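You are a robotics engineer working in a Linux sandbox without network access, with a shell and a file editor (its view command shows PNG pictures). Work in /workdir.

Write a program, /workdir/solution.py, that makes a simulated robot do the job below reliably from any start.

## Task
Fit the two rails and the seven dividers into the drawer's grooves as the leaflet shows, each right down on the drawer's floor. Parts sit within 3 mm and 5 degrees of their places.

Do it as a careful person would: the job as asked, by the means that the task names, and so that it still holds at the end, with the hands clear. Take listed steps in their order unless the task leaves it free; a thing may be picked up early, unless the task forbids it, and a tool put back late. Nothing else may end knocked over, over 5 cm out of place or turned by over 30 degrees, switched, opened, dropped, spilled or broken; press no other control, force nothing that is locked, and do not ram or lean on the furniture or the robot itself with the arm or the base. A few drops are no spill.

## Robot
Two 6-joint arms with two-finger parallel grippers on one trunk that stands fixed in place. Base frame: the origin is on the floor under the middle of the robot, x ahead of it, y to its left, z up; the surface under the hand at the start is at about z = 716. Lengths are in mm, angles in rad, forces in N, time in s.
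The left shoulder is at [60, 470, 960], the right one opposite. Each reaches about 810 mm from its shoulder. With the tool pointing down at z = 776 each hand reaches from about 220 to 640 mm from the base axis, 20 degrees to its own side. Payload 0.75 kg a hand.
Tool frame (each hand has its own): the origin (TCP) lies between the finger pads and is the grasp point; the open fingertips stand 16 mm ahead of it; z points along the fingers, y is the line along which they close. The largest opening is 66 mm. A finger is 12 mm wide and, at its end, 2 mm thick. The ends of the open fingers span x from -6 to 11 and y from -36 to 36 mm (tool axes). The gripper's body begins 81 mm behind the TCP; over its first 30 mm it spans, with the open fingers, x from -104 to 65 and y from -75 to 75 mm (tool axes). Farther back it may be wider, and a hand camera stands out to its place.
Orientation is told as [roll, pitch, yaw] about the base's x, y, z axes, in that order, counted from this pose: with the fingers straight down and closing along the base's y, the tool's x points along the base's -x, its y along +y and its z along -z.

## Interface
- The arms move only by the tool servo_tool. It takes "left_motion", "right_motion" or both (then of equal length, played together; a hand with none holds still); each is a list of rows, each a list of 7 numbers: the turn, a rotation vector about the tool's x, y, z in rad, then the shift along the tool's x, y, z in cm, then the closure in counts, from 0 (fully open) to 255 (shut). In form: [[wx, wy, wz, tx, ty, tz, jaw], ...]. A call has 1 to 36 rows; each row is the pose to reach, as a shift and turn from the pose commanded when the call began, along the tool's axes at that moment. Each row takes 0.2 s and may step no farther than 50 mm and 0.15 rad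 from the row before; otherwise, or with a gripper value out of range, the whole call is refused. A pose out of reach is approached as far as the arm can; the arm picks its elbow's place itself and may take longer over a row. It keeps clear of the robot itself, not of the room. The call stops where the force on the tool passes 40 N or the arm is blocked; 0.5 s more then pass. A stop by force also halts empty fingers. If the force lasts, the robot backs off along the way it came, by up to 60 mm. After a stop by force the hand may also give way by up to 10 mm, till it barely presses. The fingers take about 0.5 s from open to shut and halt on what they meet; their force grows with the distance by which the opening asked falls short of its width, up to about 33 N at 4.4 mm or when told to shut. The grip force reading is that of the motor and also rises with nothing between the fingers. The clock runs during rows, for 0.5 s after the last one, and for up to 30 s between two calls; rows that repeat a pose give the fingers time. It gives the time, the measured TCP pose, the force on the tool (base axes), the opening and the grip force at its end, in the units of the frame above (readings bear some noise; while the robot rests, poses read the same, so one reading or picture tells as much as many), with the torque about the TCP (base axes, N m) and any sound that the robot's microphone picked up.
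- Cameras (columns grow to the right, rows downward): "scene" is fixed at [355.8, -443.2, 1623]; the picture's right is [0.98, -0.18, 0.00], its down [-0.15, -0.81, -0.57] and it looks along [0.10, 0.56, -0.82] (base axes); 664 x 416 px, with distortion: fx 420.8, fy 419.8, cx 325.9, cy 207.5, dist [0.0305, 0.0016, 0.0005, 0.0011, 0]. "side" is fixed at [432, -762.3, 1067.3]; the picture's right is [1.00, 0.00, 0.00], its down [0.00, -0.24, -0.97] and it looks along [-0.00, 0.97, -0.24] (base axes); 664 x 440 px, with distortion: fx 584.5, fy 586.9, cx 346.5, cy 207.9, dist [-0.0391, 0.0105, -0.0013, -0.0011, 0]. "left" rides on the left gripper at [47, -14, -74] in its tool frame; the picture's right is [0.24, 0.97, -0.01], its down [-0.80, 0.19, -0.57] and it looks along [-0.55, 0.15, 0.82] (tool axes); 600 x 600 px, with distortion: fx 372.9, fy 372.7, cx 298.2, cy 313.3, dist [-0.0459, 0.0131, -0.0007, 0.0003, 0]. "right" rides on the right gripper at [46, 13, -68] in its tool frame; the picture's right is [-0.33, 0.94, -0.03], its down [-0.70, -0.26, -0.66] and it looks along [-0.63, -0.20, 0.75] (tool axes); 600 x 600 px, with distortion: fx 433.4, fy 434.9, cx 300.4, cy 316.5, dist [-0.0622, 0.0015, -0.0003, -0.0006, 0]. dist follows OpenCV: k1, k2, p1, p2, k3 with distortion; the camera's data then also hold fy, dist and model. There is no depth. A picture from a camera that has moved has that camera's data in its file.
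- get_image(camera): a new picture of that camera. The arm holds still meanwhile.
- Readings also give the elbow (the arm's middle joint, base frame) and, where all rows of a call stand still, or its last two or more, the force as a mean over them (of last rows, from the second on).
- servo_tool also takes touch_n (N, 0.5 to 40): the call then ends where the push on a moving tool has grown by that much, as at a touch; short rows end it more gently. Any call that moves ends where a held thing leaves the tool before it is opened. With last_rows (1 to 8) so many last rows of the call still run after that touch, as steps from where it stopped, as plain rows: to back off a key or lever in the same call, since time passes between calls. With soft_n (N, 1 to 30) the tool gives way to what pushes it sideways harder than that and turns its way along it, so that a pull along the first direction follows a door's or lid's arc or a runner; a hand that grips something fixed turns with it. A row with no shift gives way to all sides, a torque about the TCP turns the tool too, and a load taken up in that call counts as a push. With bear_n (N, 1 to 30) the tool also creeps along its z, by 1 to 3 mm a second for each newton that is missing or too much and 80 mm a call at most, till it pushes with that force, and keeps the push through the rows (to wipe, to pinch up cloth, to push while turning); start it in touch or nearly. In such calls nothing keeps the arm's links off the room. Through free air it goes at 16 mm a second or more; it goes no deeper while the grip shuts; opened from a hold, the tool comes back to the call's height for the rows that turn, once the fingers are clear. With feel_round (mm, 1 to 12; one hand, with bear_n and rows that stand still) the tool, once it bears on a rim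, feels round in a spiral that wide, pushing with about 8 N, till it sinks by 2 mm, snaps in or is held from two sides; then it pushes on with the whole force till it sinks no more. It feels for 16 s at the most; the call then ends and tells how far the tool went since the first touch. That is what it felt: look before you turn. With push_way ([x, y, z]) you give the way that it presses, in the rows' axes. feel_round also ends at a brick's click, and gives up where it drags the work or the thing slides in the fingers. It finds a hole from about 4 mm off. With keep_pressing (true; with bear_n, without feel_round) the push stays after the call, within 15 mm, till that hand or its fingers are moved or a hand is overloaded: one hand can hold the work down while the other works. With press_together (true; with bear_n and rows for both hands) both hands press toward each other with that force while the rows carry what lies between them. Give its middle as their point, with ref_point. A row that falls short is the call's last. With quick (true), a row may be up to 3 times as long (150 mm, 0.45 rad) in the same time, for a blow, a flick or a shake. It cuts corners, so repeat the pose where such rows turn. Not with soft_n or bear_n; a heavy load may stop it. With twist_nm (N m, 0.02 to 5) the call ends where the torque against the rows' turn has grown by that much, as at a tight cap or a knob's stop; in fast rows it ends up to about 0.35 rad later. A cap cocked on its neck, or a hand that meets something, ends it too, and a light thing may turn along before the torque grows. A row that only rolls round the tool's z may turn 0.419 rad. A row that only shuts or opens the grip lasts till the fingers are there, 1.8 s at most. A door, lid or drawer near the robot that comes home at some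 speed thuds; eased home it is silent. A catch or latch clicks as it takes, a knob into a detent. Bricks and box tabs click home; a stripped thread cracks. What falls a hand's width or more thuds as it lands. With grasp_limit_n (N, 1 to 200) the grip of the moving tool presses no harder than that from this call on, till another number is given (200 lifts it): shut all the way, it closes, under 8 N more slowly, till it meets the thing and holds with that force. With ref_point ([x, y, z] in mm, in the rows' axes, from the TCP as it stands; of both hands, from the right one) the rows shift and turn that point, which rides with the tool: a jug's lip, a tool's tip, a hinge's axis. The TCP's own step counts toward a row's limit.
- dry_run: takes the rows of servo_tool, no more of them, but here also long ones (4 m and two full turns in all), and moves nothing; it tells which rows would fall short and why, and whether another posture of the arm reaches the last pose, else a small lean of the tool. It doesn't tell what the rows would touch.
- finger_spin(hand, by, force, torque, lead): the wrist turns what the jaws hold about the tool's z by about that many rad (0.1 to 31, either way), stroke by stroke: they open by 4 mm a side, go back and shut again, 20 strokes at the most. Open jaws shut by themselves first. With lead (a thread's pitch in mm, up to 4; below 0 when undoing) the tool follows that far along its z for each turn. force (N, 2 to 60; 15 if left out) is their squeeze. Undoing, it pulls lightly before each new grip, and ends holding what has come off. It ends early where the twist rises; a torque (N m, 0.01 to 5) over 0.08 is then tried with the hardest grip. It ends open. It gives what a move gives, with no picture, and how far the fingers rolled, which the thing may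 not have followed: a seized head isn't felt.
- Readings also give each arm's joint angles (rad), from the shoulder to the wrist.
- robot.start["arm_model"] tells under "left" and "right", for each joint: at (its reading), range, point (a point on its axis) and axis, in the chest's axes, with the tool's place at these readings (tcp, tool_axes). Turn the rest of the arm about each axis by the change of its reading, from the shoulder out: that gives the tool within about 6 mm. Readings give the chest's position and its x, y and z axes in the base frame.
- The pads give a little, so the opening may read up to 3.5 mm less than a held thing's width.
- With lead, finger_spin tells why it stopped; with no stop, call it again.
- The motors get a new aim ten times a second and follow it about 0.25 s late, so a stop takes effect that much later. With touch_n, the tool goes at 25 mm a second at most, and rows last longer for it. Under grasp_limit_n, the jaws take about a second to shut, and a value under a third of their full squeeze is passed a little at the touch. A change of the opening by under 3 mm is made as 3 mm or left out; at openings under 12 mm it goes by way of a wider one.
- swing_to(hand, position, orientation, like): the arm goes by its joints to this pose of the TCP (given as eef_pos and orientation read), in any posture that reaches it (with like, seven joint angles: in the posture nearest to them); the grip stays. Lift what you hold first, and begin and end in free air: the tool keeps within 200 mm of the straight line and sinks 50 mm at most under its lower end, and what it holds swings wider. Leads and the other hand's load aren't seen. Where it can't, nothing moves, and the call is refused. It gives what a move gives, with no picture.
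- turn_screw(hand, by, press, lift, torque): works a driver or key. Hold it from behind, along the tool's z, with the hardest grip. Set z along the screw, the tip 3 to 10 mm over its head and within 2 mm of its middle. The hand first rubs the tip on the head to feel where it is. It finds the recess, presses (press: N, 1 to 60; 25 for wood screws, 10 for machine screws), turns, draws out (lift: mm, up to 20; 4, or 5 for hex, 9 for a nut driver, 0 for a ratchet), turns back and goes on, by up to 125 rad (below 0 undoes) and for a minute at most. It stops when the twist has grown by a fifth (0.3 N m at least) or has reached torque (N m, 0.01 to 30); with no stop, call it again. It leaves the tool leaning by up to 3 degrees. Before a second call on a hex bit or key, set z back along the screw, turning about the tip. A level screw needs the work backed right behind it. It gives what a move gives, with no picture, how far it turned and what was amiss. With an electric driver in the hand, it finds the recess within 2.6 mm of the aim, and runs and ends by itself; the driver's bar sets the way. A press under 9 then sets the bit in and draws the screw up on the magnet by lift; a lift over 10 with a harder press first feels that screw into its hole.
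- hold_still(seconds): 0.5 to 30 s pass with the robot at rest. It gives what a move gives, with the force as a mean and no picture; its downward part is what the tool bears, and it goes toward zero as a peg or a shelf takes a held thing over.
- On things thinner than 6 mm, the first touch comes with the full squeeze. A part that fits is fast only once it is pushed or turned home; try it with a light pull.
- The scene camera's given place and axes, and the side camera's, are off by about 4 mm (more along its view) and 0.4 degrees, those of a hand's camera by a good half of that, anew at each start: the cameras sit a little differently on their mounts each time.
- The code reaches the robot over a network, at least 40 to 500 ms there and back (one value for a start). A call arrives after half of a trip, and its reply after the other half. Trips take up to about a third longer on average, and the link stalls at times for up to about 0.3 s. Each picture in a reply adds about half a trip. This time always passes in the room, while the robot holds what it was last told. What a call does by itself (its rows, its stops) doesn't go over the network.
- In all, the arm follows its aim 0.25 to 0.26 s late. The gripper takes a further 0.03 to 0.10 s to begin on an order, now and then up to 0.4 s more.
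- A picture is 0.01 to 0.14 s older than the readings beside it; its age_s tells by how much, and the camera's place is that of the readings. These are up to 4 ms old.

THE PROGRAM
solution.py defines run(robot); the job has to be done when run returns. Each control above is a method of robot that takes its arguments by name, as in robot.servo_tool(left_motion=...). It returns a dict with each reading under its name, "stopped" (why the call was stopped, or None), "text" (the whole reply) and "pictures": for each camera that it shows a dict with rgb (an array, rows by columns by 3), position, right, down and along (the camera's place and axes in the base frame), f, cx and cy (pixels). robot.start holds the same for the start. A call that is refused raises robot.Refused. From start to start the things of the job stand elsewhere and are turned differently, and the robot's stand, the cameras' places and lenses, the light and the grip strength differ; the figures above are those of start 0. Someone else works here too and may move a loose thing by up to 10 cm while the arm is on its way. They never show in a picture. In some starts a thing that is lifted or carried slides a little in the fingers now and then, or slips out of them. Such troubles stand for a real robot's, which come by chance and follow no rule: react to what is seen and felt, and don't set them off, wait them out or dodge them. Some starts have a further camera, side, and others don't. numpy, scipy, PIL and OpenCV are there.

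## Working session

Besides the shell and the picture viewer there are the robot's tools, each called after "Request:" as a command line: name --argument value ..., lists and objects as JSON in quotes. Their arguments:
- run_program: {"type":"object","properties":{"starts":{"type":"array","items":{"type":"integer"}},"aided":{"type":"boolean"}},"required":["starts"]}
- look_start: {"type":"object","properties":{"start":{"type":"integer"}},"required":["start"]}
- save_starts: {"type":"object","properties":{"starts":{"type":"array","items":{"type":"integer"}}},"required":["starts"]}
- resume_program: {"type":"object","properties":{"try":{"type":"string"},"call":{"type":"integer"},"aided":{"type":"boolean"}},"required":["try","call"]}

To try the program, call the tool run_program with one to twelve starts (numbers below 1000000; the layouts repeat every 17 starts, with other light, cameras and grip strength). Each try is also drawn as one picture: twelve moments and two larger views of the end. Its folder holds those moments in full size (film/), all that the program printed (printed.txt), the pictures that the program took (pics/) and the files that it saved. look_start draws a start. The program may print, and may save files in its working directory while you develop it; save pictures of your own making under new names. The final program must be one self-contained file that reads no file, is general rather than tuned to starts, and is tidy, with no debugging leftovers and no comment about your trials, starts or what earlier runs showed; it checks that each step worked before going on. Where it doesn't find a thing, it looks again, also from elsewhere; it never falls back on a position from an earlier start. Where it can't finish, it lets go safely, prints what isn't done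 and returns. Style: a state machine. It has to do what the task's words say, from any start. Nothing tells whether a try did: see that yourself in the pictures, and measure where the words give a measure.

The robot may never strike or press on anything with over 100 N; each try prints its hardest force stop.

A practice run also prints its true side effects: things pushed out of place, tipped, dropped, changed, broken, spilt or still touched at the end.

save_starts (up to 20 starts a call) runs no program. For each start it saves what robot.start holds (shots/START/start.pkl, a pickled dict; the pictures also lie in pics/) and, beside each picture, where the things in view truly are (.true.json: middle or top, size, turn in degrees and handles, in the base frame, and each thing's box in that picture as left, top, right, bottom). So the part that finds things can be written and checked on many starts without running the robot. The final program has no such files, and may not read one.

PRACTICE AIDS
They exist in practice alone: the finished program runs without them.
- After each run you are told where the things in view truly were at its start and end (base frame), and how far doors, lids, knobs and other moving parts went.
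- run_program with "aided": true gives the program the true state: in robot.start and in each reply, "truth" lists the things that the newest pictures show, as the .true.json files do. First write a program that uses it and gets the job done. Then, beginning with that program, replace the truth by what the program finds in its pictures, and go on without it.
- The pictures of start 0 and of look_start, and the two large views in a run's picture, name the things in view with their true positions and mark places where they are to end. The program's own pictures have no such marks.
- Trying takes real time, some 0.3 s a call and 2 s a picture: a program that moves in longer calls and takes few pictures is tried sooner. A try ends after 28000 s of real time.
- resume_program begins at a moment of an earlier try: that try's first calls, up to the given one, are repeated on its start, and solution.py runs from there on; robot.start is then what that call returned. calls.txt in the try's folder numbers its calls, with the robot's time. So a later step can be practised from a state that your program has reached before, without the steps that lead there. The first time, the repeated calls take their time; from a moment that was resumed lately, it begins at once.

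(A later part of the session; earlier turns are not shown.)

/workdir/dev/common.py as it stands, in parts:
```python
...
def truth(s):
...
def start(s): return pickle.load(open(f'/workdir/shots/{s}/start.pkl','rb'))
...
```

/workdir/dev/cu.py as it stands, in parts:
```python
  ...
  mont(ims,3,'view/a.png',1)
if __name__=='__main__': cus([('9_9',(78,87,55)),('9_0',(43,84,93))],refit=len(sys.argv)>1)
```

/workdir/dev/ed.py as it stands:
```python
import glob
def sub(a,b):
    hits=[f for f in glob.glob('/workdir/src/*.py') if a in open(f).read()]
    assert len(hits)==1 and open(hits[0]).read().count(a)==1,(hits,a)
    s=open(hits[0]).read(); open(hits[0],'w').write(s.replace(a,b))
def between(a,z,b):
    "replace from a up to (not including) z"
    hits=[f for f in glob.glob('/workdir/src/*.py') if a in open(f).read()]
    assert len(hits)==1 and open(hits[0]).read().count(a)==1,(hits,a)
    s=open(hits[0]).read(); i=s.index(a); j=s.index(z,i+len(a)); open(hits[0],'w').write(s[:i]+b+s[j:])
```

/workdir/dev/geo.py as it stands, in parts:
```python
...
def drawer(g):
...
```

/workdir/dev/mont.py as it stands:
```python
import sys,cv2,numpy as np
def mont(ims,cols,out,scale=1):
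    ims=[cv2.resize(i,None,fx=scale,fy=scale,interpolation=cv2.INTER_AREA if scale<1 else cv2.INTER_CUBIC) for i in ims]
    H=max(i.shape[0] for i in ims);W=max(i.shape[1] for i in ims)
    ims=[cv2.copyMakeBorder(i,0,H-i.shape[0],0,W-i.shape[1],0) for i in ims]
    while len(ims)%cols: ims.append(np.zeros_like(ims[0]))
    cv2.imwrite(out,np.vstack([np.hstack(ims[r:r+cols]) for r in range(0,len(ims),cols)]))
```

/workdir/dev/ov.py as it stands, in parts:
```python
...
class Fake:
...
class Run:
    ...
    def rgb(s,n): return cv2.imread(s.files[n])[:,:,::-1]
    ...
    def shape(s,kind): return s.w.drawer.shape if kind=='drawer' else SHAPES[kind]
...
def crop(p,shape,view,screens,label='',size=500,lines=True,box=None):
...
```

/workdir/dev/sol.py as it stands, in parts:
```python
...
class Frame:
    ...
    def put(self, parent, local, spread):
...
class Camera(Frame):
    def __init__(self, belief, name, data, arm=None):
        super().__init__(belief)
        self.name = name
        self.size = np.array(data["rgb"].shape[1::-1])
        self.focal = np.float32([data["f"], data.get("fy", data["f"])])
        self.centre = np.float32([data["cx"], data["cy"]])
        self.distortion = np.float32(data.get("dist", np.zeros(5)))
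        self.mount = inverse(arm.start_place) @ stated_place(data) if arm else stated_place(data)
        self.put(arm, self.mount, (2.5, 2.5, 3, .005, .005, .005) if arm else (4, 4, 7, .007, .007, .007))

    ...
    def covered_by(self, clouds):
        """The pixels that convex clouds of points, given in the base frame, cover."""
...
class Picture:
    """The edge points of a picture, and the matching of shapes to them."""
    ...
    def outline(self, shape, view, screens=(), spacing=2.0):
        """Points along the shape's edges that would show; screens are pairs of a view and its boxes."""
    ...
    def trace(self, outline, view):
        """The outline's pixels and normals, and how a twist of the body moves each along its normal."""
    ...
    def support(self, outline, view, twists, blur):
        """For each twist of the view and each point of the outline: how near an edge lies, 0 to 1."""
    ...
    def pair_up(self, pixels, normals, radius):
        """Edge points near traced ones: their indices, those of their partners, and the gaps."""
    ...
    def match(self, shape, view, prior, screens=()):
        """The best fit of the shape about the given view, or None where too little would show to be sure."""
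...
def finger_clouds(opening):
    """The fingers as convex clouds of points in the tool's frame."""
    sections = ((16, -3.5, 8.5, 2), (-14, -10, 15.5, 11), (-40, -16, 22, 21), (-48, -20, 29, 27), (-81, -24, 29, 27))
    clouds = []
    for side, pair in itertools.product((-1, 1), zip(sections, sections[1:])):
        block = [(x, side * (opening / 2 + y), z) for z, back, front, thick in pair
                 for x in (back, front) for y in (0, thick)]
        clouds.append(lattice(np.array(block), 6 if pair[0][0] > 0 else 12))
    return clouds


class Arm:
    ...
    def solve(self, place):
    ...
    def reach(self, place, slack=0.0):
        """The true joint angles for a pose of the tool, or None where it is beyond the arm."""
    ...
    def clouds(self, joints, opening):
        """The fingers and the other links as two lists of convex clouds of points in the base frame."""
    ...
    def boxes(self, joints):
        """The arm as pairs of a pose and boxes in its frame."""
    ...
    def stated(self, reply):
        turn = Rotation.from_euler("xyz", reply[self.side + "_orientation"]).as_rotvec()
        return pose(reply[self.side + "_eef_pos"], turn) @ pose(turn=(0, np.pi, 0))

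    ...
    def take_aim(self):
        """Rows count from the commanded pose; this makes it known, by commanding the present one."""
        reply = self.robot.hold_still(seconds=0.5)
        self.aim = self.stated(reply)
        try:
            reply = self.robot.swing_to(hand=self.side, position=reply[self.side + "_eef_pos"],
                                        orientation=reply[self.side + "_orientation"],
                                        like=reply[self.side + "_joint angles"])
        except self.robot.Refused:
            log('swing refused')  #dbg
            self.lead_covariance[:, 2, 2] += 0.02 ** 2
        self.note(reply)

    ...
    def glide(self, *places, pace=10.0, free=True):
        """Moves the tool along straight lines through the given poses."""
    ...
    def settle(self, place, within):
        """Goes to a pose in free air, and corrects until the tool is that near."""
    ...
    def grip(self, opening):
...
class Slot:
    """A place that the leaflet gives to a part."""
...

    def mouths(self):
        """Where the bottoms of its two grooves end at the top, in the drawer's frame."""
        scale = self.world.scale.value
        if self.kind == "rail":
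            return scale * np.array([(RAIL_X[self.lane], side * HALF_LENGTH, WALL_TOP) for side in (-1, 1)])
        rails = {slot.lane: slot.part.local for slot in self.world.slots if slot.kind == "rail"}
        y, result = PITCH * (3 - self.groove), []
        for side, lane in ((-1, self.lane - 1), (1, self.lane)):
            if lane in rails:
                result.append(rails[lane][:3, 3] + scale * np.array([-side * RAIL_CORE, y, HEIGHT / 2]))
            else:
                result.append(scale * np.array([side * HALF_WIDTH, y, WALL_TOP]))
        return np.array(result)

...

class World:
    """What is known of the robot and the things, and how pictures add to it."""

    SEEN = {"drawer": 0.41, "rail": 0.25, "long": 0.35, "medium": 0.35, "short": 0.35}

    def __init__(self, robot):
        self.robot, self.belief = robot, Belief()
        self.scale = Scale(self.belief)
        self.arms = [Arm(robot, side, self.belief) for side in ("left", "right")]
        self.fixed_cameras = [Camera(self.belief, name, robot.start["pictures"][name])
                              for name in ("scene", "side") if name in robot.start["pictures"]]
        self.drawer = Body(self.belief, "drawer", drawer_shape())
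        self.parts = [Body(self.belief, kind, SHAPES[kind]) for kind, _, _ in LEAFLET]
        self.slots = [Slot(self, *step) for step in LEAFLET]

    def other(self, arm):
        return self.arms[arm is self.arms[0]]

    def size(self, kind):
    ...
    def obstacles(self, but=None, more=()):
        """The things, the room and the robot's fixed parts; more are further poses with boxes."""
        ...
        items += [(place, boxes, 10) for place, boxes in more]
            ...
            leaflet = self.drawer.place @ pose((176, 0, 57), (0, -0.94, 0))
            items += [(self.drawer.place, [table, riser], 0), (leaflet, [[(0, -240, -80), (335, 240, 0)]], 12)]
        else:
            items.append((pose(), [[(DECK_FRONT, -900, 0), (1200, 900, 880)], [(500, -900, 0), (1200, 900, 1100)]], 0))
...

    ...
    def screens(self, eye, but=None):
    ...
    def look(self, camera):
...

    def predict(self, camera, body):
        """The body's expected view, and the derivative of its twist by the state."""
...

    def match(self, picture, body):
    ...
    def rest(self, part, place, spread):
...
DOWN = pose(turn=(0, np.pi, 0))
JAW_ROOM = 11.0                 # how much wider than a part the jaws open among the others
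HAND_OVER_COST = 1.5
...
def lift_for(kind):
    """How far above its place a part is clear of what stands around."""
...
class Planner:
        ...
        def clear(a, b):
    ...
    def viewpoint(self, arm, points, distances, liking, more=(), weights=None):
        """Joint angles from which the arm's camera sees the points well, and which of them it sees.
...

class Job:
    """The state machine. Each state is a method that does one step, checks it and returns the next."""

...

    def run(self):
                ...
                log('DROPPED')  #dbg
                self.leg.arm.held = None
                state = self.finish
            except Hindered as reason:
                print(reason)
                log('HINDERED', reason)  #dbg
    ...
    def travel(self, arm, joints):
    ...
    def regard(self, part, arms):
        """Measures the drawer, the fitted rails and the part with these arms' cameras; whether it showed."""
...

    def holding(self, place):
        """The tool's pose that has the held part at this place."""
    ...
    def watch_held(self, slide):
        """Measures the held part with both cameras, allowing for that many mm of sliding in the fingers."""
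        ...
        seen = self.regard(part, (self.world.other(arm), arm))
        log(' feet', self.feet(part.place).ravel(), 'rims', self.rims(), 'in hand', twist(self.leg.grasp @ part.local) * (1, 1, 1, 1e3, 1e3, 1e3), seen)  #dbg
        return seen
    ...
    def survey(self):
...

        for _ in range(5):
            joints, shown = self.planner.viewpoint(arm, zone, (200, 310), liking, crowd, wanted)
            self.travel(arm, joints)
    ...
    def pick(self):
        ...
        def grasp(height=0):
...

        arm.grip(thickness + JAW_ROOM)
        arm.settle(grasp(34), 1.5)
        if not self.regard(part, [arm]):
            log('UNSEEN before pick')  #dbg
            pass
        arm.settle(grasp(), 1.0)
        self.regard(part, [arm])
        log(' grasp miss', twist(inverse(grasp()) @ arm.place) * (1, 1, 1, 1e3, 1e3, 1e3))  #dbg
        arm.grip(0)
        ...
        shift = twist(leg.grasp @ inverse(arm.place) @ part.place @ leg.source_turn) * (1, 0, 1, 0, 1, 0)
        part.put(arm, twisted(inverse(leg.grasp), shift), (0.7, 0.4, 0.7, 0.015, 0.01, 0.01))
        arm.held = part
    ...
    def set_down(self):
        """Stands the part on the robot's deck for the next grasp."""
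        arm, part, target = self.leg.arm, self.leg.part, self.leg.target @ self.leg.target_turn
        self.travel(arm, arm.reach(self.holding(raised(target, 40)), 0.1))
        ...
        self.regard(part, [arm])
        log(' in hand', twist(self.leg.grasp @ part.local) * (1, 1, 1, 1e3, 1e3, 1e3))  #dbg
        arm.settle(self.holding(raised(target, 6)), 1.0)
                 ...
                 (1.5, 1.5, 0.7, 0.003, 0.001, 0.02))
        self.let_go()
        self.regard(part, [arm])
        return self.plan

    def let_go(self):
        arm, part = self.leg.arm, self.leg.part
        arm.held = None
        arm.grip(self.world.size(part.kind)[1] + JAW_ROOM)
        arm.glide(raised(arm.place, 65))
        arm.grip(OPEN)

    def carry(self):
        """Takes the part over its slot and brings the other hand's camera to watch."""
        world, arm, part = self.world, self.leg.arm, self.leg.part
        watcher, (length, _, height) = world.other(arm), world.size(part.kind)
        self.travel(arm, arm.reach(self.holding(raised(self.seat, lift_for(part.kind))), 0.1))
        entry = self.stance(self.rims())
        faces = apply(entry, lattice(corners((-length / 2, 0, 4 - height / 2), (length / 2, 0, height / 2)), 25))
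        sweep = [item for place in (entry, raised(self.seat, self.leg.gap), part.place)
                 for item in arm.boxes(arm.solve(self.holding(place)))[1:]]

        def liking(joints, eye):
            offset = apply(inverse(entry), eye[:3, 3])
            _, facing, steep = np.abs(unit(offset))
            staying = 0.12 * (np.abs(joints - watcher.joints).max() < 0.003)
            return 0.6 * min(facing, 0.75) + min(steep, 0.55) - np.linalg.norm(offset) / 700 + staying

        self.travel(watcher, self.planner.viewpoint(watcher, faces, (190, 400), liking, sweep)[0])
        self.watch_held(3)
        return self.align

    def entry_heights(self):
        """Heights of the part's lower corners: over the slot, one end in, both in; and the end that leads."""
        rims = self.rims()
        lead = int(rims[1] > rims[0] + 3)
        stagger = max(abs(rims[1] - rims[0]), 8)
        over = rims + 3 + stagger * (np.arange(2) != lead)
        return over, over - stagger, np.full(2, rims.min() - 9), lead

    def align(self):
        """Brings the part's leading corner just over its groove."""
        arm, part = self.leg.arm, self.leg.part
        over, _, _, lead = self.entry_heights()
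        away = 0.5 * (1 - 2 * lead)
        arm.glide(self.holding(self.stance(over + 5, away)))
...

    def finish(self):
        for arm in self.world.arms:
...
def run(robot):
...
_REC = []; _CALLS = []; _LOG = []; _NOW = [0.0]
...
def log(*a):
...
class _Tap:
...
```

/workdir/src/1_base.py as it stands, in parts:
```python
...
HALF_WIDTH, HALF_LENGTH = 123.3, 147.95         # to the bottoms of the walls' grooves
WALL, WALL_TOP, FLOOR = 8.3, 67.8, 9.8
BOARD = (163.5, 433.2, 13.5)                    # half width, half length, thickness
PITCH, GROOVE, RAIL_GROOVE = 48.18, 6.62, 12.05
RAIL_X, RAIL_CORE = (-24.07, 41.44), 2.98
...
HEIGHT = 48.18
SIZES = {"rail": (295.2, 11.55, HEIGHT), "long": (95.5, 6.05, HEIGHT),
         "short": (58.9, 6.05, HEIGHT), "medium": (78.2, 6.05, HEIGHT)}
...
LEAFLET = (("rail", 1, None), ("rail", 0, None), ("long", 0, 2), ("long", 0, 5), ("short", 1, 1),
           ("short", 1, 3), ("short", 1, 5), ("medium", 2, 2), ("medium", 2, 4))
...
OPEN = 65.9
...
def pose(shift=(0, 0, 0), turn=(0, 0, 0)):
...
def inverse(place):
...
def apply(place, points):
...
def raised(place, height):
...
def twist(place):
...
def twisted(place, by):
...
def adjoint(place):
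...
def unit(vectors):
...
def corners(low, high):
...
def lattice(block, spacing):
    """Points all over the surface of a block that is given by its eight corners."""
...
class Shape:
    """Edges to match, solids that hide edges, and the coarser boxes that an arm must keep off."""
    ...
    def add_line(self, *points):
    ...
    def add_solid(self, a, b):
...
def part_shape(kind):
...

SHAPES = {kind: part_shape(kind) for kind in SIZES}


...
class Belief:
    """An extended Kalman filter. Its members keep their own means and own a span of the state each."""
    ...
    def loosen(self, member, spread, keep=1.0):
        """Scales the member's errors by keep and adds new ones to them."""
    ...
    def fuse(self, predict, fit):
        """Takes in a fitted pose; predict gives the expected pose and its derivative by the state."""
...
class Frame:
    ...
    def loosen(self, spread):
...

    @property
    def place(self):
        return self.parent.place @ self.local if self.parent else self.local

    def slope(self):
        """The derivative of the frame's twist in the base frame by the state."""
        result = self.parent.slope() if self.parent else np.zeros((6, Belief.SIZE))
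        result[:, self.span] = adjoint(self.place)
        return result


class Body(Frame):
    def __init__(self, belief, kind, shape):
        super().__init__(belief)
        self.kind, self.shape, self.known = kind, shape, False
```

```bash
cd /workdir && rm -f view/a.png; cat > dev/fing.py <<'E'
from ba import *
P=dict(xb0=-1,xb1=-18,xf0=9,zt=15,y0=-1.,y1=3.,t0=.5,xo1=15.5,t1=11.6,zb=15.)
def fs(P,op):
    s=Shape(); s.add_solid((0,0,-200),(1,1,-199))
    for k in(-1,1):
        y=lambda t:k*(op/2+t)
        s.add_line((P['xb1'],y(P['y1']),-40),(P['xb0'],y(P['y0']),P['zb']),(P['xf0'],y(P['y0']),P['zt']))
        s.add_line((P['xf0'],y(P['t0']),P['zt']),(P['xo1'],y(P['t1']),-14))
    return s
G=[]; mkp=lambda a,rgb:Picture(a.camera,rgb,np.zeros(rgb.shape[:2],bool))
for s in range(20):
    st=start(s); w=World(Fake(st)); ex=[]
    if s in(2,5,9,14):
        d=f'runs/005_start{s}'; L=pickle.load(open(d+'/log.pkl','rb')); num=lambda f:int(f.split('/')[-1].split('_')[0])
        fl=iter(sorted([f for f in glob.glob(d+'/pics/*.png') if num(f)],key=num)); op={'left':65.9,'right':65.9}
        for l in L:
            o=l[-1]
            for h in op: op[h]=o.get(h+'_grip_width',op[h])
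            if 'get_image' in l[:2]:
                f=next(fl); h=l[2]['camera']
                if h in op and 25<op[h]<60: ex.append((h,op[h],cv2.imread(f)[:,:,::-1]))
        print([(h,o) for h,o,_ in ex])
    for a in w.arms:
        G.append([[(mkp(a,st['pictures'][a.side]['rgb']),a.opening)]+[(mkp(a,r),o) for h,o,r in ex if h==a.side],inverse(a.camera.mount),np.zeros(6),adjoint(a.camera.mount)])
sp=np.array([1.6,1.6,2.5,.003,.003,.003]); names=list(P)
for k in range(16):
    H=np.eye(len(P))*.1; g=np.zeros(len(P)); sup=[]
    for i in G:
        ps,v0,off,Ad=i; prior=Ad@np.diag(sp**2)@Ad.T; F=np.linalg.inv(prior)
        if k in(0,3): f=ps[0][0].match(fs(P,ps[0][1]),v0,prior*2); off=twist(inverse(v0)@f.view)
        for inner in range(3):
          Js=[]
          for p,op in ps:
            S=fs(P,op); v=twisted(v0,off); o=p.outline(S,v); px,nr,sl=p.trace(o,v); rad=6 if k<4 else 3 if k<8 else 1.5
            fd,pa,gaps=p.pair_up(px,nr,rad); e=o.edge[pa]; E=S.edges[e]; D=[(fs({**P,n:P[n]+.01},op).edges-S.edges)/.01 for n in names]
            sh=np.linalg.norm(o.points[pa]-E[:,0],axis=1)/np.linalg.norm(E[:,1]-E[:,0],axis=1)
            Jp=np.array([((d[e,0]*(1-sh[:,None])+d[e,1]*sh[:,None])*sl[pa,:3]).sum(1) for d in D]).T
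            Js.append((sl[pa],Jp,p.strength[fd]*(1-(gaps/rad)**2)**2/(.25+.05*np.bincount(o.edge)[e]),gaps))
            if inner==2: sup.append(p.support(o,v,np.zeros((1,6)),1.2).mean())
          J,Jp,w,gaps=map(np.concatenate,zip(*Js)); A=J.T*w@J+F; b=J.T@(w*gaps)-F@off; off=off+np.linalg.solve(A,b)
        i[2]=off; B=J.T*w@Jp; K=np.linalg.solve(A,B); H+=Jp.T*w@Jp-B.T@K; g+=Jp.T@(w*gaps)-K.T@b
    for n,s in zip(names,np.linalg.solve(H,g)): P[n]+=s
    if k%3==0: print(round(np.mean(sup),2),round(min(sup),2),' '.join(f'{n}={P[n]:.2f}' for n in names))
print(np.sqrt(np.diag(np.linalg.inv(H))))
E=np.array([np.linalg.solve(i[3],i[2]) for i in G])*(1,1,1,1e3,1e3,1e3); print(E[::2].mean(0),E[1::2].mean(0),E.std(0)); print(-E[18:20],-E[:2])
E
./py dev/fing.py
```

```text
[]
[]
[]
[]
0.83 0.73 xb0=0.41 xb1=-18.50 xf0=9.63 zt=13.02 y0=-1.61 y1=3.56 t0=0.92 xo1=15.26 t1=12.14 zb=13.11
0.88 0.78 xb0=0.88 xb1=-17.67 xf0=10.03 zt=12.24 y0=-1.90 y1=3.16 t0=0.52 xo1=15.52 t1=11.32 zb=12.30
0.88 0.81 xb0=0.88 xb1=-17.63 xf0=10.09 zt=12.17 y0=-1.91 y1=3.16 t0=0.42 xo1=15.49 t1=11.40 zb=12.23
0.88 0.81 xb0=0.88 xb1=-17.63 xf0=10.10 zt=12.17 y0=-1.91 y1=3.16 t0=0.40 xo1=15.49 t1=11.39 zb=12.23
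0.88 0.81 xb0=0.88 xb1=-17.63 xf0=10.10 zt=12.17 y0=-1.91 y1=3.16 t0=0.40 xo1=15.49 t1=11.39 zb=12.23
0.88 0.81 xb0=0.88 xb1=-17.63 xf0=10.10 zt=12.17 y0=-1.91 y1=3.16 t0=0.40 xo1=15.49 t1=11.39 zb=12.23
[0.67 1.02 0.56 1.1  0.41 0.51 0.48 0.39 0.9  1.1 ]
[-0.91 -0.42  0.35 -0.49 -0.82  0.08] [-0.46  0.38 -0.61  0.59 -0.43  0.01] [1.49 1.16 2.35 1.8  1.7  2.28]
[[-1.21  0.8  -3.87  1.7  -0.43 -2.06]
 [-0.14 -2.52 -1.5   3.87 -1.47  2.05]] [[ 0.79  1.18 -0.52  0.77  3.   -1.36]
 [-0.27  2.35 -4.09 -0.11 -0.42 -0.48]]
```

```bash
cd /workdir && ./py - <<'E'
import pickle
L=pickle.load(open('runs/005_start9/log.pkl','rb'))
print([(l[0],l[1],l[3].get('left_grip_width'),l[3].get('right_grip_width')) for l in L[-12:]])
E
sed -n 78,86p runs/005_start9/solution.py; ls runs/005_start9/pics/*.png | wc -l
```

```text
[('[0.92537, -0.90183, 1.2661, 0.78642, 0.95897, 0.94805]', 'right', 65.9, 65.9), ('[0.9694, -0.85523, 1.03976, 0.33452, 1.36442, 0.86234]', 'right', 65.9, 65.9), ('[1.0053, -0.9557, 1.12047, -0.10673, 1.60056, -0.51913]', 'right', 65.9, 65.9), ('[1.0403, -0.9907, 1.08547, -0.07173, 1.63556, -0.55413]', 'right', 65.9, 65.9), ('jaw', 'right', 65.9, 49.9), ('jaw', 'right', 65.9, 35.1), ('jaw', 'right', 65.9, 25.0), ('jaw', 'right', 65.9, 17.2), ('jaw', 'right', 65.9, 12.1), ('jaw', 'right', 65.9, 5.9), ('jaw', 'right', 65.9, 0.0), ('jaw', 'right', 65.9, 65.9)]
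            if n%2==0:
                q=K[h].ik(p,R)+rng.choice([-1,1],6)*0.035; p2,R2=K[h].fk(q)
                if pathok(h,p2,R2): b.move(h,p2,R2rpy(R2)); b.snap(h,str(q.round(5).tolist()))
            if n==16: break
        for j in(60,120,160,190,210,230,255,0):
            b.move(h,b.cmd[h][0],jaw=j,hold=2); b.snap(h,'jaw')
        if h=='left':
            p=np.array([300,400,1020.]); 
            print(robot.swing_to(hand=h,position=[300,400,1020],orientation=[0,0,0])['text'])
68
```

```bash
cd /workdir && sed -i "s/if 'get_image' in l\[:2\]:/if 1:/; s/h=l\[2\]\['camera'\]/h=l[1]/; s/25<op\[h\]<60/LO<op[h]<60/" dev/fing.py && sed -i '2i LO=float(sys.argv[1])' dev/fing.py && sed -i 's/zb=15.)/zb=15.,k=0.)/; s|k\*(op/2+t)|k*(op/2+t+P["k"]*(1-op/65.9))|' dev/fing.py && cat >> dev/fing.py <<'E'
mont([crop(p,fs(P,op),twisted(G[j][1],G[j][2]),(),str(op),size=400,box=[5,0,5,140]) for j in(18,19) for p,op in G[j][0]][:],len(G[18][0]),'view/a.png',.8)
E
./py dev/fing.py 30 | tail -8; ./py dev/fing.py 10 | tail -8
```

```text
0.89 0.8 xb0=1.27 xb1=-17.21 xf0=10.46 zt=11.53 y0=-2.14 y1=2.97 t0=-0.02 xo1=15.67 t1=10.87 zb=11.57 k=2.06
0.89 0.8 xb0=1.27 xb1=-17.21 xf0=10.46 zt=11.54 y0=-2.14 y1=2.97 t0=-0.02 xo1=15.66 t1=10.88 zb=11.58 k=2.06
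0.89 0.8 xb0=1.27 xb1=-17.22 xf0=10.46 zt=11.54 y0=-2.14 y1=2.97 t0=-0.02 xo1=15.66 t1=10.88 zb=11.58 k=2.06
[0.66 1.01 0.55 1.08 0.4  0.5  0.45 0.38 0.88 1.08 0.4 ]
[-0.9  -0.42  0.35 -0.26 -1.69  0.13] [-0.46  0.38 -0.6   0.77  0.52  0.07] [1.49 1.16 2.33 1.91 1.98 2.28]
[[-1.23  0.84 -3.83  2.58  0.63 -2.36]
 [-0.08 -2.39 -1.56  5.48 -3.26  1.99]] [[ 0.81  1.16 -0.54  0.57  3.67 -1.27]
 [-0.28  2.33 -4.11 -0.36 -1.31 -0.61]]
0.88 0.55 xb0=1.63 xb1=-16.86 xf0=10.80 zt=10.96 y0=-2.35 y1=2.80 t0=-0.47 xo1=15.81 t1=10.44 zb=10.97 k=2.27
0.88 0.55 xb0=1.63 xb1=-16.86 xf0=10.80 zt=10.97 y0=-2.35 y1=2.81 t0=-0.47 xo1=15.81 t1=10.45 zb=10.97 k=2.26
0.88 0.55 xb0=1.63 xb1=-16.87 xf0=10.80 zt=10.97 y0=-2.35 y1=2.81 t0=-0.47 xo1=15.81 t1=10.45 zb=10.97 k=2.26
[0.65 1.01 0.55 1.07 0.4  0.5  0.43 0.38 0.88 1.07 0.4 ]
[-0.91 -0.42  0.34 -0.05 -2.48  0.1 ] [-0.47  0.38 -0.59  0.95  1.48  0.13] [1.48 1.16 2.32 1.97 2.54 2.25]
[[-1.17  0.84 -3.82  2.51  1.01 -2.26]
 [-0.11 -2.39 -1.6   5.7  -4.31  1.53]] [[ 0.83  1.15 -0.55  0.53  4.33 -1.12]
 [-0.27  2.33 -4.12 -0.41 -2.25 -0.79]]
```

View /workdir/view/a.png

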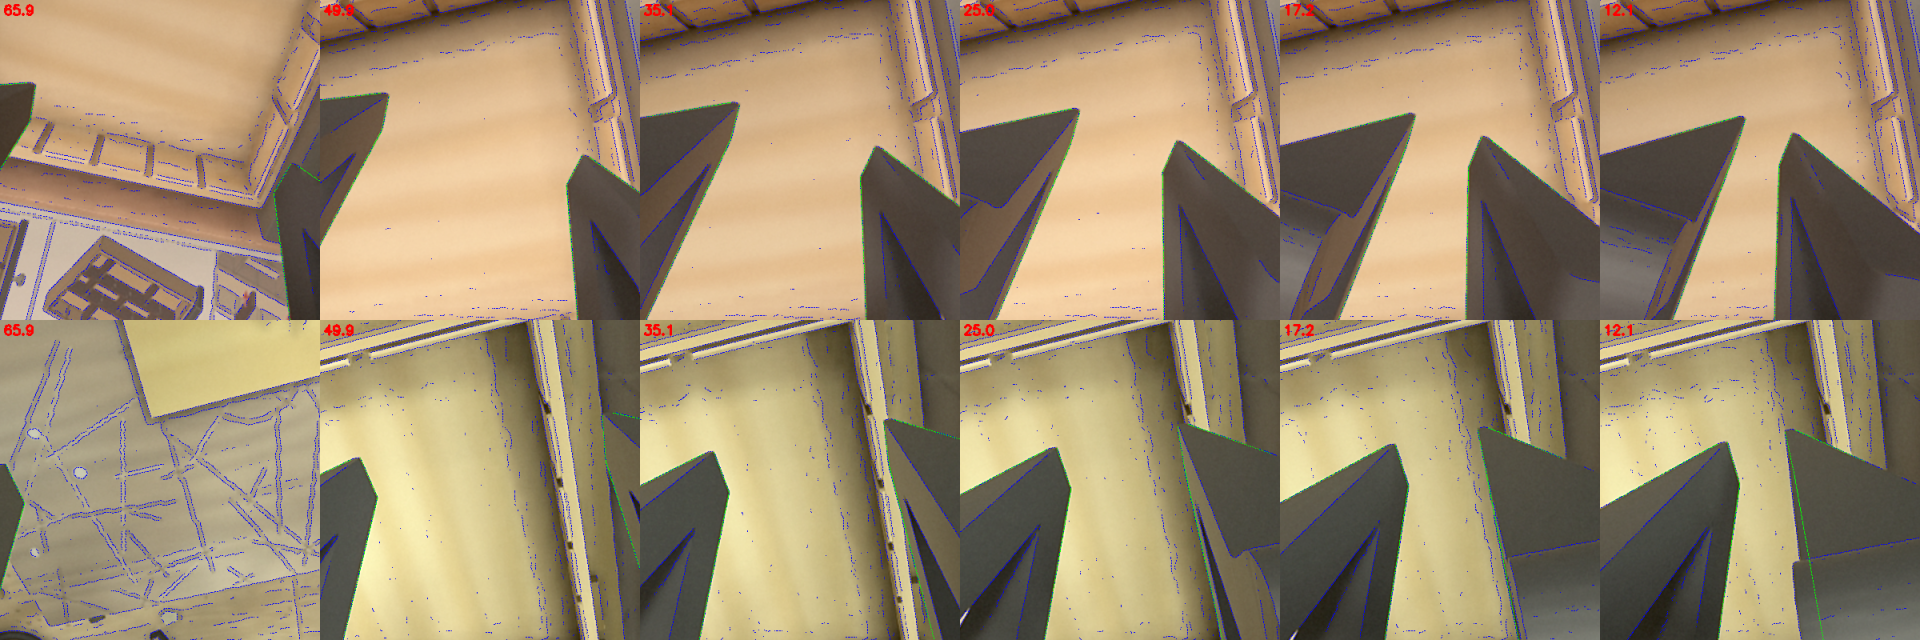

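```bash
cd /workdir && sed -i 's/P\["k"\]\*/0*/' dev/fing.py && ./py dev/fing.py 20 | tail -6
```

```text
0.89 0.73 xb0=-1.91 xb1=-22.49 xf0=7.92 zt=17.05 y0=-0.05 y1=5.67 t0=2.13 xo1=14.20 t1=15.54 zb=17.08 k=0.00
[0.3  0.37 0.3  0.35 0.02 0.04 0.1  0.28 0.17 0.35 3.16]
[-0.11 -0.22  0.75 -0.16 -2.    0.09] [-1.35  0.55 -0.34  0.82  0.82  0.17] [1.62 1.21 2.45 1.99 2.18 2.27]
[[-1.97  0.62 -4.48  2.52  0.98 -2.31]
 [ 1.1  -2.39 -1.71  5.94 -3.98  1.85]] [[-0.08  1.25 -0.83  0.52  3.97 -1.14]
 [ 0.59  2.34 -4.4  -0.31 -1.59 -0.81]]
```

```bash
cd /workdir && ./py - <<'E'
from common import *
for s in range(17):
    T=truth(s); b=[t for t in T if t['name']=='drawer job board'][0]; a=np.radians(b['turn']+90) if 'turn' in b else None
    if s==0: print(b)
    a=np.radians([v for k,v in b.items() if 'turn' in k or 'yaw' in k][0]+90); R=np.array([[np.cos(a),np.sin(a)],[-np.sin(a),np.cos(a)]])
    print(s,b['centre'][:2],round(np.degrees(a)),[(t['name'],[int(x) for x in t['centre'][:2]],[int(x) for x in R@(np.array(t['centre'][:2])-b['centre'][:2])],[int(x) for x in t['size']]) for t in T if not any(k in t['name'] for k in('divider','rail','drawer'))])
E
```

```text
{'name': 'drawer job board', 'centre': [479.0, 157.0, 729.0], 'size': [866.0, 327.0, 27.0], 'yaw': -77.0, 'tilt': 0, 'foot_top_z': [716.0, 743.0], 'box': [-17, 170, 614, 404]}
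0 [479.0, 157.0] 13 []
1 [423.0, 113.0] 8 []
2 [415.0, 53.0] -2 []
3 [493.0, -29.0] -14 []
4 [446.0, -25.0] -8 []
5 [493.0, 14.0] -4 []
6 [464.0, 68.0] 6 []
7 [455.0, -49.0] -14 []
8 [398.0, 46.0] 11 []
9 [368.0, 37.0] 4 []
10 [538.0, -36.0] -14 []
11 [447.0, 171.0] 12 []
12 [430.0, 146.0] 11 []
13 [346.0, 64.0] -2 []
14 [570.0, -37.0] -13 [('work light', [139, -625], [-287, -669], [504, 1783, 441])]
15 [372.0, 8.0] -7 []
16 [467.0, -79.0] -8 []
```

```bash
cd /workdir && ./py - <<'E'
from ed import *
sub('''SHAPES = {kind: part_shape(kind) for kind in SIZES}
''','''def fingers_shape(opening):
    """The outline of the open fingers as a hand's camera sees it, in the tool's frame."""
    shape = Shape()
    for side in (-1, 1):
        points = (np.array([(-21.5, 5.17, -40), (-1.35, -0.42, 16.1), (8.35, -0.42, 16.1), (8.35, 1.78, 16.1),
                            (14.46, 14.7, -14)]) + (0, opening / 2, 0)) * (1, side, 1)
        shape.add_line(*points[:3])
        shape.add_line(*points[3:])
    return shape


SHAPES = {kind: part_shape(kind) for kind in SIZES}
''')
sub('(2.5, 2.5, 3, .005, .005, .005) if arm','(1.8, 1.8, 3, .004, .004, .004) if arm')
sub('((16, -3.5, 8.5, 2), (-14, -10, 15.5, 11), (-40, -16, 22, 21), (-48, -20, 29, 27), (-81, -24, 29, 27))','((16, -2, 8.5, 2), (-14, -12.5, 15, 14.7), (-40, -21, 22, 24), (-48, -23, 29, 27), (-81, -24, 29, 27))')
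sub('JAW_ROOM = 11.0 ','JAW_ROOM = 8.0  ')
sub('''    def predict(self, camera, body):''','''    def sight_fingers(self, arm):
        """Measures how a hand's camera sits by the open fingers in its first picture."""
        def predict():
            slope = np.zeros((6, Belief.SIZE))
            slope[:, arm.camera.span] = -adjoint(arm.camera.local)
            return inverse(arm.camera.local), slope

        rgb = self.robot.start["pictures"][arm.side]["rgb"]
        view, slope = predict()
        fit = Picture(arm.camera, rgb, np.zeros(rgb.shape[:2], bool)).match(
            fingers_shape(arm.opening), view, slope @ self.belief.covariance @ slope.T)
        if fit and fit.merit > 0.6:
            self.belief.fuse(predict, fit)
            arm.camera.loosen((0.4, 0.4, 0.6, 0.002, 0.002, 0.001))
        log('FINGERS', fit.merit, twist(inverse(arm.camera.mount) @ arm.camera.local) * (1, 1, 1, 1e3, 1e3, 1e3))  #dbg

    def predict(self, camera, body):''')
sub('''        self.slots = [Slot(self, *step) for step in LEAFLET]
''','''        self.slots = [Slot(self, *step) for step in LEAFLET]
        for arm in self.arms:
            self.sight_fingers(arm)
''')
between('    def mouths(self):','class World','''    @property
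    def mouths(self):
        """Where its two grooves end at the top, in the drawer's frame; the one to enter first leads."""
        scale = self.world.scale.value
        if self.kind == "rail":
            return scale * np.array([(RAIL_X[self.lane], side * HALF_LENGTH, WALL_TOP) for side in (-1, 1)])
        y = PITCH * (3 - self.groove)
        ends = [(RAIL_X[lane] - side * RAIL_CORE, y, FLOOR + HEIGHT) if lane in (0, 1) else (side * HALF_WIDTH, y, WALL_TOP)
                for side, lane in ((-1, self.lane - 1), (1, self.lane))]
        return scale * np.array(sorted(ends, key=lambda end: -end[2]))

    @property
    def rims(self):
        """The heights of the mouths above the drawer's floor."""
        return self.mouths[:, 2] - FLOOR * self.world.scale.value

    @property
    def place(self):
        a, b = self.mouths
        middle = (*(a + b)[:2] / 2, (FLOOR + HEIGHT / 2) * self.world.scale.value)
        return self.world.drawer.place @ pose(middle, (0, 0, np.arctan2(b[1] - a[1], b[0] - a[0])))

    def feet(self, place):
        """How far the two lower corners of a part at this place are from where they belong."""
        length, _, height = self.world.size(self.kind)
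        ends = np.array([(-length, 0, -height), (length, 0, -height)]) / 2
        return apply(inverse(self.place) @ place, ends) - ends

    def stance(self, heights, shift=0.0, sideways=(0, 0)):
        """The pose of a part that has its lower corners so high, and so far along and beside the slot."""
        length, _, height = self.world.size(self.kind)
        turn = np.array([0, heights[0] - heights[1], sideways[1] - sideways[0]]) / length
        return self.place @ pose((shift, np.mean(sideways), np.mean(heights) - height / 2), turn) @ pose((0, 0, height / 2))


''')
sub('''            items += [(self.drawer.place, [table, riser], 0), (leaflet, [[(0, -240, -80), (335, 240, 0)]], 12)]
''','''            ys = apply(self.drawer.place, corners(np.negative(BOARD), BOARD))[:, 1]
            room = [[(260, -900, 0), (900, min(ys.min() - 70, -480), 1300)], [(260, max(ys.max() + 70, 480), 0), (900, 900, 1300)]]
            items += [(self.drawer.place, [table, riser], 0), (leaflet, [[(0, -240, -80), (335, 240, 0)]], 12),
                      (pose(), room, 0)]
''')
between('''    @property
    def seat(self):''','    def holding(','')
sub('''        log(' feet', self.feet(part.place).ravel(), 'rims', self.rims(), 'in hand', twist(self.leg.grasp @ part.local) * (1, 1, 1, 1e3, 1e3, 1e3), seen)  #dbg''',
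'''        log(' feet', self.slot.feet(part.place).ravel(), 'over rims', self.slot.feet(part.place)[:, 2] - self.slot.rims, 'in hand', twist(self.leg.target_turn @ self.leg.grasp @ part.local) * (1, 1, 1, 1e3, 1e3, 1e3), seen)  #dbg''')
sub('''twisted(inverse(leg.grasp), shift), (0.7''','''twisted(inverse(leg.grasp), shift) @ leg.target_turn, (0.7''')
sub('''self.leg.arm, self.leg.part, self.leg.target @ self.leg.target_turn''','''self.leg.arm, self.leg.part, self.leg.target''')
sub('''log(' in hand', twist(self.leg.grasp @ part.local)''','''log(' in hand', twist(self.leg.target_turn @ self.leg.grasp @ part.local)''')
sub('''        arm.settle(grasp(34), 1.5)
        if not self.regard(part, [arm]):
            log('UNSEEN before pick')  #dbg
            pass
        arm.settle(grasp(), 1.0)
        self.regard(part, [arm])
''','''        arm.settle(grasp(36), 2.0)
        if not self.regard(part, [arm]):
            log('UNSEEN before pick')  #dbg
            self.withdraw(40)
            return self.survey
        arm.glide(grasp(28), grasp(), pace=8)
''')
sub('''            arm.grip(thickness + JAW_ROOM)
            arm.glide(grasp(lift_for(part.kind)))
            arm.grip(OPEN)
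            return self.survey
''','''            self.let_go()
            return self.survey
''')
between('    def let_go(self):','    def finish(self):','''    def let_go(self):
        arm, part = self.leg.arm, self.leg.part
        arm.held = None
        arm.grip(self.world.size(part.kind)[1] + JAW_ROOM)
        self.withdraw(65)

    def withdraw(self, height):
        arm = self.leg.arm
        arm.glide(raised(arm.place, height))
        arm.grip(OPEN)

    def carry(self):
        """Takes the part over its slot and brings the other hand's camera to watch."""
        world, slot, arm, part = self.world, self.slot, self.leg.arm, self.leg.part
        watcher, (length, _, height) = world.other(arm), world.size(part.kind)
        self.travel(arm, arm.reach(self.holding(raised(slot.place, lift_for(part.kind))), 0.1))
        entry = slot.stance(slot.rims)
        faces = apply(entry, lattice(corners((-length / 2, 0, 4 - height / 2), (length / 2, 0, height / 2)), 25))
        sweep = [item for place in (entry, raised(slot.place, self.leg.gap), part.place)
                 for item in arm.boxes(arm.solve(self.holding(place)))[1:]]

        def liking(joints, eye):
            offset = apply(inverse(entry), eye[:3, 3])
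            _, facing, steep = np.abs(unit(offset))
            staying = 0.12 * (np.abs(joints - watcher.joints).max() < 0.003)
            return 0.6 * min(facing, 0.75) + min(steep, 0.55) - np.linalg.norm(offset) / 700 + staying

        self.travel(watcher, self.planner.viewpoint(watcher, faces, (170, 400), liking, sweep)[0])
        return self.align if self.watch_held(3) else self.carry

    def entry_heights(self):
        """Heights of the part's lower corners: over the slot, with the leading one in, and with both in."""
        rims = self.slot.rims
        stagger = 12 if self.slot.kind == "rail" else max(rims[0] - rims[1], 8)
        over = rims + (3, 3 + stagger)
        return over, over - stagger, rims[1] + 3 - stagger - np.array([min(over[1] - over[0], 3.5), 0])

    def align(self):
        """Brings the part's leading corner just over the middle of its groove."""
        slot, arm, part = self.slot, self.leg.arm, self.leg.part
        over = self.entry_heights()[0]
        arm.glide(self.holding(slot.stance(over + 8, GROOVE_MIDDLE)), self.holding(slot.stance(over + 2, GROOVE_MIDDLE)))
        self.watch_held(0.5)
        for _ in range(3):
            miss = slot.feet(part.place)[0] - slot.feet(slot.stance(over, GROOVE_MIDDLE))[0]
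            log(' miss', miss)  #dbg
            if np.abs(miss[:2]).max() < 0.7:
                break
            arm.glide(self.holding(slot.stance(over, GROOVE_MIDDLE)))
            over = over - 0.5
        return self.enter

    def work_in(self, end, heights, shift):
        """Lowers the part to these heights, and sways that end if it catches; whether it is in its groove."""
        slot, arm, part = self.slot, self.leg.arm, self.leg.part
        for sway in (0, 2, 3.5):
            sides = np.outer((1, -1, 1, -1, 0), (sway * (1 - end), sway))
            arm.glide(*(self.holding(slot.stance(heights - sway, shift * (1 + sway / 3), side)) for side in sides),
                      pace=3, free=False)
            self.world.drawer.loosen((0.1, 0.1, 0, 0, 0, 0.0003))
            if self.watch_held(0.5) and slot.feet(part.place)[end, 2] < heights[end] + 1.8:
                log('IN', slot.kind, end, sway)  #dbg
                return True
        log('MISSED', slot.kind, end)  #dbg
        return False

    def enter(self):
        """Sets the leading end into its groove, slides it to the groove's bottom, and sets the other end in."""
        slot, arm, part = self.slot, self.leg.arm, self.leg.part
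        over, one_in, both_in = self.entry_heights()
        if self.work_in(0, one_in, GROOVE_MIDDLE):
            arm.glide(self.holding(slot.stance(one_in, -2.0)), pace=3, free=False)
            log(' slid', slot.feet(part.place).ravel())  #dbg
            if self.work_in(1, both_in, -2.0):
                return self.lower
        arm.glide(raised(arm.place, (over + 5 - slot.feet(part.place)[:, 2]).max()), pace=5, free=False)
        return self.align if self.watch_held(3) else self.carry

    def lower(self):
        """Slides the part down its grooves, and rocks it if it sticks."""
        slot, arm, part, gap = self.slot, self.leg.arm, self.leg.part, self.leg.gap
        length = SIZES[part.kind][0]
        arm.glide(self.holding(raised(slot.place, slot.feet(part.place)[:, 2].min() - 3)),
                  self.holding(raised(slot.place, gap or -3)), pace=5, free=False)
        for push in (6, 12, 20):
            seen, height = self.watch_held(0.7), slot.feet(part.place)[:, 2].max()
            if seen and height < (gap + 4 if gap else 1.5):
                break
            log('ROCK', slot.kind, push)  #dbg
            arm.glide(*(self.holding(raised(slot.place, max(height, gap) - push) @ pose(turn=(0, slant, 0)))
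                        for slant in (0.025, -0.025, 0.02, -0.02, 0)),
                      self.holding(raised(slot.place, gap or -push)), pace=4, free=False)
        arm.glide(arm.place, free=False)
        self.world.rest(part, raised(slot.place, gap / 3), (0.4, 0.3, 2 + gap / 2, 0.008, 0.01, 0.4 / length))
        self.let_go()
        return self.check

    def check(self):
        arm, part = self.leg.arm, self.leg.part
        seen = self.regard(part, (self.world.other(arm), arm))
        log('SEATED', self.slot, self.slot.feet(part.place).ravel(), seen)  #dbg
        self.slot.part = part
        return self.plan

''')
sub('''class Job:''','''GROOVE_MIDDLE = 1.0             # how far along its slot a part is shifted to have its corner amid the groove


class Job:''')
sub('''        for _ in range(5):
            joints, shown''','''        for _ in range(4 if rails else 5):
            joints, shown''')
sub('"rail": 0.25','"rail": 0.33')
sub('''                self.leg.arm.held = None
                state = self.finish
''','''                self.leg.arm.held = None
                self.leg.part.known = False; self.world.look(self.world.fixed_cameras[0]); self.world.look(self.leg.arm.camera); self.leg.arm.grip(OPEN)  #dbg
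                state = self.finish
''')
E
./build; cat dev/t4.py | head -20
```

```text
1550 solution.py
from common import *
from sol import *
class Fake:
    def __init__(s,st): s.start=st
cal=pickle.load(open('dev/cal.pkl','rb')); w=World(Fake(start(9))); L=pickle.load(open('runs/004_start9/log.pkl','rb')); ims=[]
for a in w.arms: c=cal[9,a.side]; a.errors[0]=c['off']; a.errors[1]=c['g']; a.camera.local=c['X']
for k in(10,12,13,9,6,3):
    tag,cam,r,rd=L[k]
    for a in w.arms: a.note(rd)
    A=[a for a in w.arms if a.side==cam][0]; im=(255*(r['pictures'][cam]['rgb'][:,:,::-1]/255)**.45).astype(np.uint8).copy()
    for a in w.arms:
        f,l=a.clouds(a.joints,a.opening); m=A.camera.covered_by(f if a is A else f+l)
        cv2.drawContours(im,cv2.findContours(m.astype(np.uint8),cv2.RETR_LIST,1)[0],-1,(0,255,0) if a is A else (0,0,255))
    ims.append(im)
mont(ims,3,'view/a.png',.85)
```

```bash
cd /workdir && cat > dev/mock.py <<'E'
"kinematic mock with stubbed vision: ./py dev/mock.py 0 1 2 ; logs in /tmp/mockN.txt"
from common import *
import sol,time,traceback
from sol import *
class R:
    Refused=KeyError
    def __init__(s,n):
        s.start=start(n); s.t=0; s.aim={}; s.op={'left':65.9,'right':65.9}; T=truth(n)
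        b=[t for t in T if t['name']=='drawer job board'][0]; s.sc=b['size'][0]/866.4
        s.D=pose((*b['centre'][:2],b['foot_top_z'][0]+13.5*s.sc),(0,0,np.radians(b['yaw']+90)))
        s.P=[('rail' if 'rail' in t['name'] else t['name'].split()[0],pose((*t['centre'][:2],s.D[2,3]+HEIGHT/2*s.sc),(0,0,np.radians(t['yaw']+(0 if 'rail' in t['name'] else 90))))) for t in T if 'rail' in t['name'] or 'divider' in t['name']]
    def reply(s):
        o=dict(stopped=None,text='',time=s.t)
        for h,T in s.aim.items(): o.update({h+'_eef_pos':T[:3,3],h+'_orientation':Rotation.from_matrix((T@DOWN)[:3,:3]).as_euler('xyz'),h+'_grip_width':s.op[h],h+'_joint angles':0})
        return o
    def hold_still(s,**k): return s.reply()
    swing_to=hold_still
    def servo_tool(s,**k):
        (h,m),=[(a[:-7],b) for a,b in k.items() if a.endswith('_motion')]; m=np.array(m); d=np.diff(np.r_[np.zeros((1,7)),m],axis=0)
        assert np.linalg.norm(d[:,3:6],axis=1).max()<5 and np.linalg.norm(d[:,:3],axis=1).max()<.15 and len(m)<=36 and 0<=m[-1,6]<=255
        s.aim[h]=twisted(s.aim[h],np.r_[m[-1,3:6]*10,m[-1,:3]]); s.op[h]=65.9*(1-m[-1,6]/255) or s.width(h); s.t+=.2*len(m)+.9
        return s.reply()
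    def width(s,h): return s.job.world.size(s.job.slot.kind)[1]-1
class Pic(Picture):
    def __init__(s,cam,hidden): s.camera,s.hidden,s.place=cam,hidden,cam.place
def look(s,camera):
    cl=[]
    for a in s.arms:
        f,l=a.clouds(a.joints,a.opening); cl+=f if a is camera.parent else f+l
    return Pic(camera,camera.covered_by(cl))
def locate(s,p,b):
    n=len(p.outline(b.shape,s.view(p.place,b.place),s.screens(p.place,b)).points); log('  see',p.camera.name,b.kind,n); return True if n>=30 else None
def find_drawer(s):
    r=s.robot._r; s.scale.value=r.sc; s.drawer.put(None,r.D,np.zeros(6)); s.drawer.known=True; s.belief.covariance*=.003; return True
def find_standing(s,pics,parts,*a):
    r=s.robot._r
    for p in parts:
        if p.parent is None and not p.local[:3,3].any(): i=[k for k,_ in r.P].index(p.kind); s.rest(p,r.P.pop(i)[1],np.zeros(6))
        p.known=True
World.look,World.locate,World.find_drawer,World.find_standing,World.sight_fingers=look,locate,find_drawer,find_standing,lambda *a:0
def go(n,prep=None):
    sol._LOG.clear(); sol._CALLS.clear(); sol._REC.clear(); r=R(n); t=time.time(); r.job=j=Job(sol._Tap(r))
    for a in j.world.arms: r.aim[a.side]=a.start_place; a.lead*=0; a.lead_covariance*=0
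    if prep: prep(r,j)
    print(n,end=': ')
    try: j.run()
    except Exception: traceback.print_exc()
    open(f'/tmp/mock{n}.txt','w').write('\n'.join(sol._LOG)); import re
    print('  ',round(r.t),'s cpu',round(time.time()-t),' '.join(re.sub(r'.*LEG (\w)\D*(\d) (\w)\w+ (\S+) grasp.* to (.).* gap (\d+)',r'\1\2\3\4\5\6',l).replace('s0','').replace('[0','D') for l in sol._LOG if 'LEG' in l),flush=True)
if __name__=='__main__':
    for n in sys.argv[1:]: go(int(n))
E
cat > mockall <<'E'
#!/bin/bash
cd /workdir; (./py dev/mock.py 0 1 2 3 4 5 6 7 8 > /tmp/m0.txt 2>&1 &  ./py dev/mock.py 9 10 11 12 13 14 15 16 > /tmp/m1.txt 2>&1; wait); cat /tmp/m0.txt /tmp/m1.txt | cut -c1-220
E
chmod +x mockall; ./py dev/mock.py 9
```

```text
9: All parts are fitted.
   683 s cpu 19 r2l0.12 r1l0.13 l2r0.35 l5r0.07 s1r1.56D s1l0.04 s3r0.55 s5r0.04 m2r1.66D m2l0.04 m4r0.29
```

```bash
cd /workdir && ./mockall
```

```text
0: All parts are fitted.
   746 s cpu 21 r2l0.09 r1l0.09 l2r1.59D l2l0.03 l5r0.53 s1r1.82D s1l0.03 s3r2.05D s3l0.03 s5r2.41s16 m2r1.77D m2l0.06 m4r1.81D m4l0.29
1: All parts are fitted.
   749 s cpu 22 r2l0.10 r1l0.10 l2r1.55D l2l0.03 l5r0.34 s1r1.58D s1l0.04 s3r1.60D s3l0.03 s5r0.48 m2r1.58D m2l0.05 m4r1.77D m4l0.22
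2: All parts are fitted.
   687 s cpu 20 r2l0.10 r1l0.09 l2r1.56D l2l0.02 l5r0.06 s1r1.55D s1l0.03 s3r1.29 s5r0.09 m2r1.79D m2l0.09 m4r0.87
3: All parts are fitted.
   736 s cpu 20 r2l1.87D r2r0.33 r1l0.85 l2r1.63D l2l0.08 l5r0.09 s1r1.81D s1l0.29 s3r0.83 s5r0.05 m2r4.35D m2l2.75s24 m4r0.49
4: All parts are fitted.
   701 s cpu 20 r2l1.75D r2r0.22 r1l0.24 l2r0.39 l5r0.08 s1r1.63D s1l0.11 s3r0.28 s5r0.04 m2r2.48D m2l0.83 m4r0.27
5: All parts are fitted.
   740 s cpu 20 r2l2.47D r2r0.93 r1l0.25 l2r1.67D l2l0.03 l5r0.04 s1r1.62D s1l0.10 s3r1.72 s5r0.13 m2r2.42D m2l0.85 m4r3.43D m4r1.64
6: All parts are fitted.
   754 s cpu 20 r2l0.14 r1l0.10 l2r1.96D l2l0.02 l5r0.07 s1r1.58D s1l0.04 s3r1.82D s3l0.13 s5r0.34 m2r1.68D m2l0.15 m4r2.94D m4l1.38
7: All parts are fitted.
   657 s cpu 20 r2l1.66D r2r0.13 r1l0.76 l2r0.45 l5r0.19 s1r1.79D s1l0.24 s3r0.32 s5r0.04 m2r2.72s24 m4r0.25
8: All parts are fitted.
   669 s cpu 18 r2l0.14 r1l0.17 l2r0.50 l5r0.04 s1r1.55D s1l0.03 s3r0.55 s5r0.08 m2r1.61D m2l0.05 m4r0.59
9: All parts are fitted.
   683 s cpu 21 r2l0.12 r1l0.13 l2r0.35 l5r0.07 s1r1.56D s1l0.04 s3r0.55 s5r0.04 m2r1.66D m2l0.04 m4r0.29
10: Not done: medium divider in groove 2, medium divider in groove 4
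   769 s cpu 30 r2l2.36D r2r0.76 r1l1.91D r1r0.27 l2r1.74D l2l0.20 l5r0.06 s1r2.21D s1l0.69 s3r2.12s8 s5r0.11
11: All parts are fitted.
   802 s cpu 21 r2l0.09 r1l0.09 l2r1.56D l2l0.03 l5r0.46 s1r1.92D s1l0.03 s3r1.74D s3l0.02 s5r2.17D s5l0.13 m2r1.58D m2l0.06 m4r1.64D m4l0.12
12: All parts are fitted.
   741 s cpu 21 r2l0.10 r1l0.09 l2r1.55D l2l0.03 l5r0.54 s1r1.81D s1l0.04 s3r1.84D s3l0.03 s5r1.51s8 m2r1.57D m2l0.04 m4r1.63D m4l0.10
13: All parts are fitted.
   689 s cpu 20 r2l0.10 r1l0.09 l2r1.60D l2l0.03 l5r0.09 s1r1.58D s1l0.03 s3r0.76 s5r0.04 m2r1.79D m2l0.05 m4r0.35
14: Not done: rail 2, rail 1, long divider in groove 2, long divider in groove 5, short divider in groove 1, short divider in groove 3, short divider in groove 5, medium divider in groove 2, medium divider in groove 4
   197 s cpu 11 
15: All parts are fitted.
   668 s cpu 19 r2l0.11 r1l0.08 l2r0.30 l5r0.70 s1r1.56D s1l0.03 s3r0.16 s5r0.08 m2r1.85D m2l0.13 m4r0.32
16: All parts are fitted.
   691 s cpu 19 r2l1.66D r2r0.13 r1l1.60D r1r0.06 l2r0.09 l5r0.08 s1r2.00D s1l0.48 s3r0.14 s5r0.03 m2r1.74s16 m4r0.21
```

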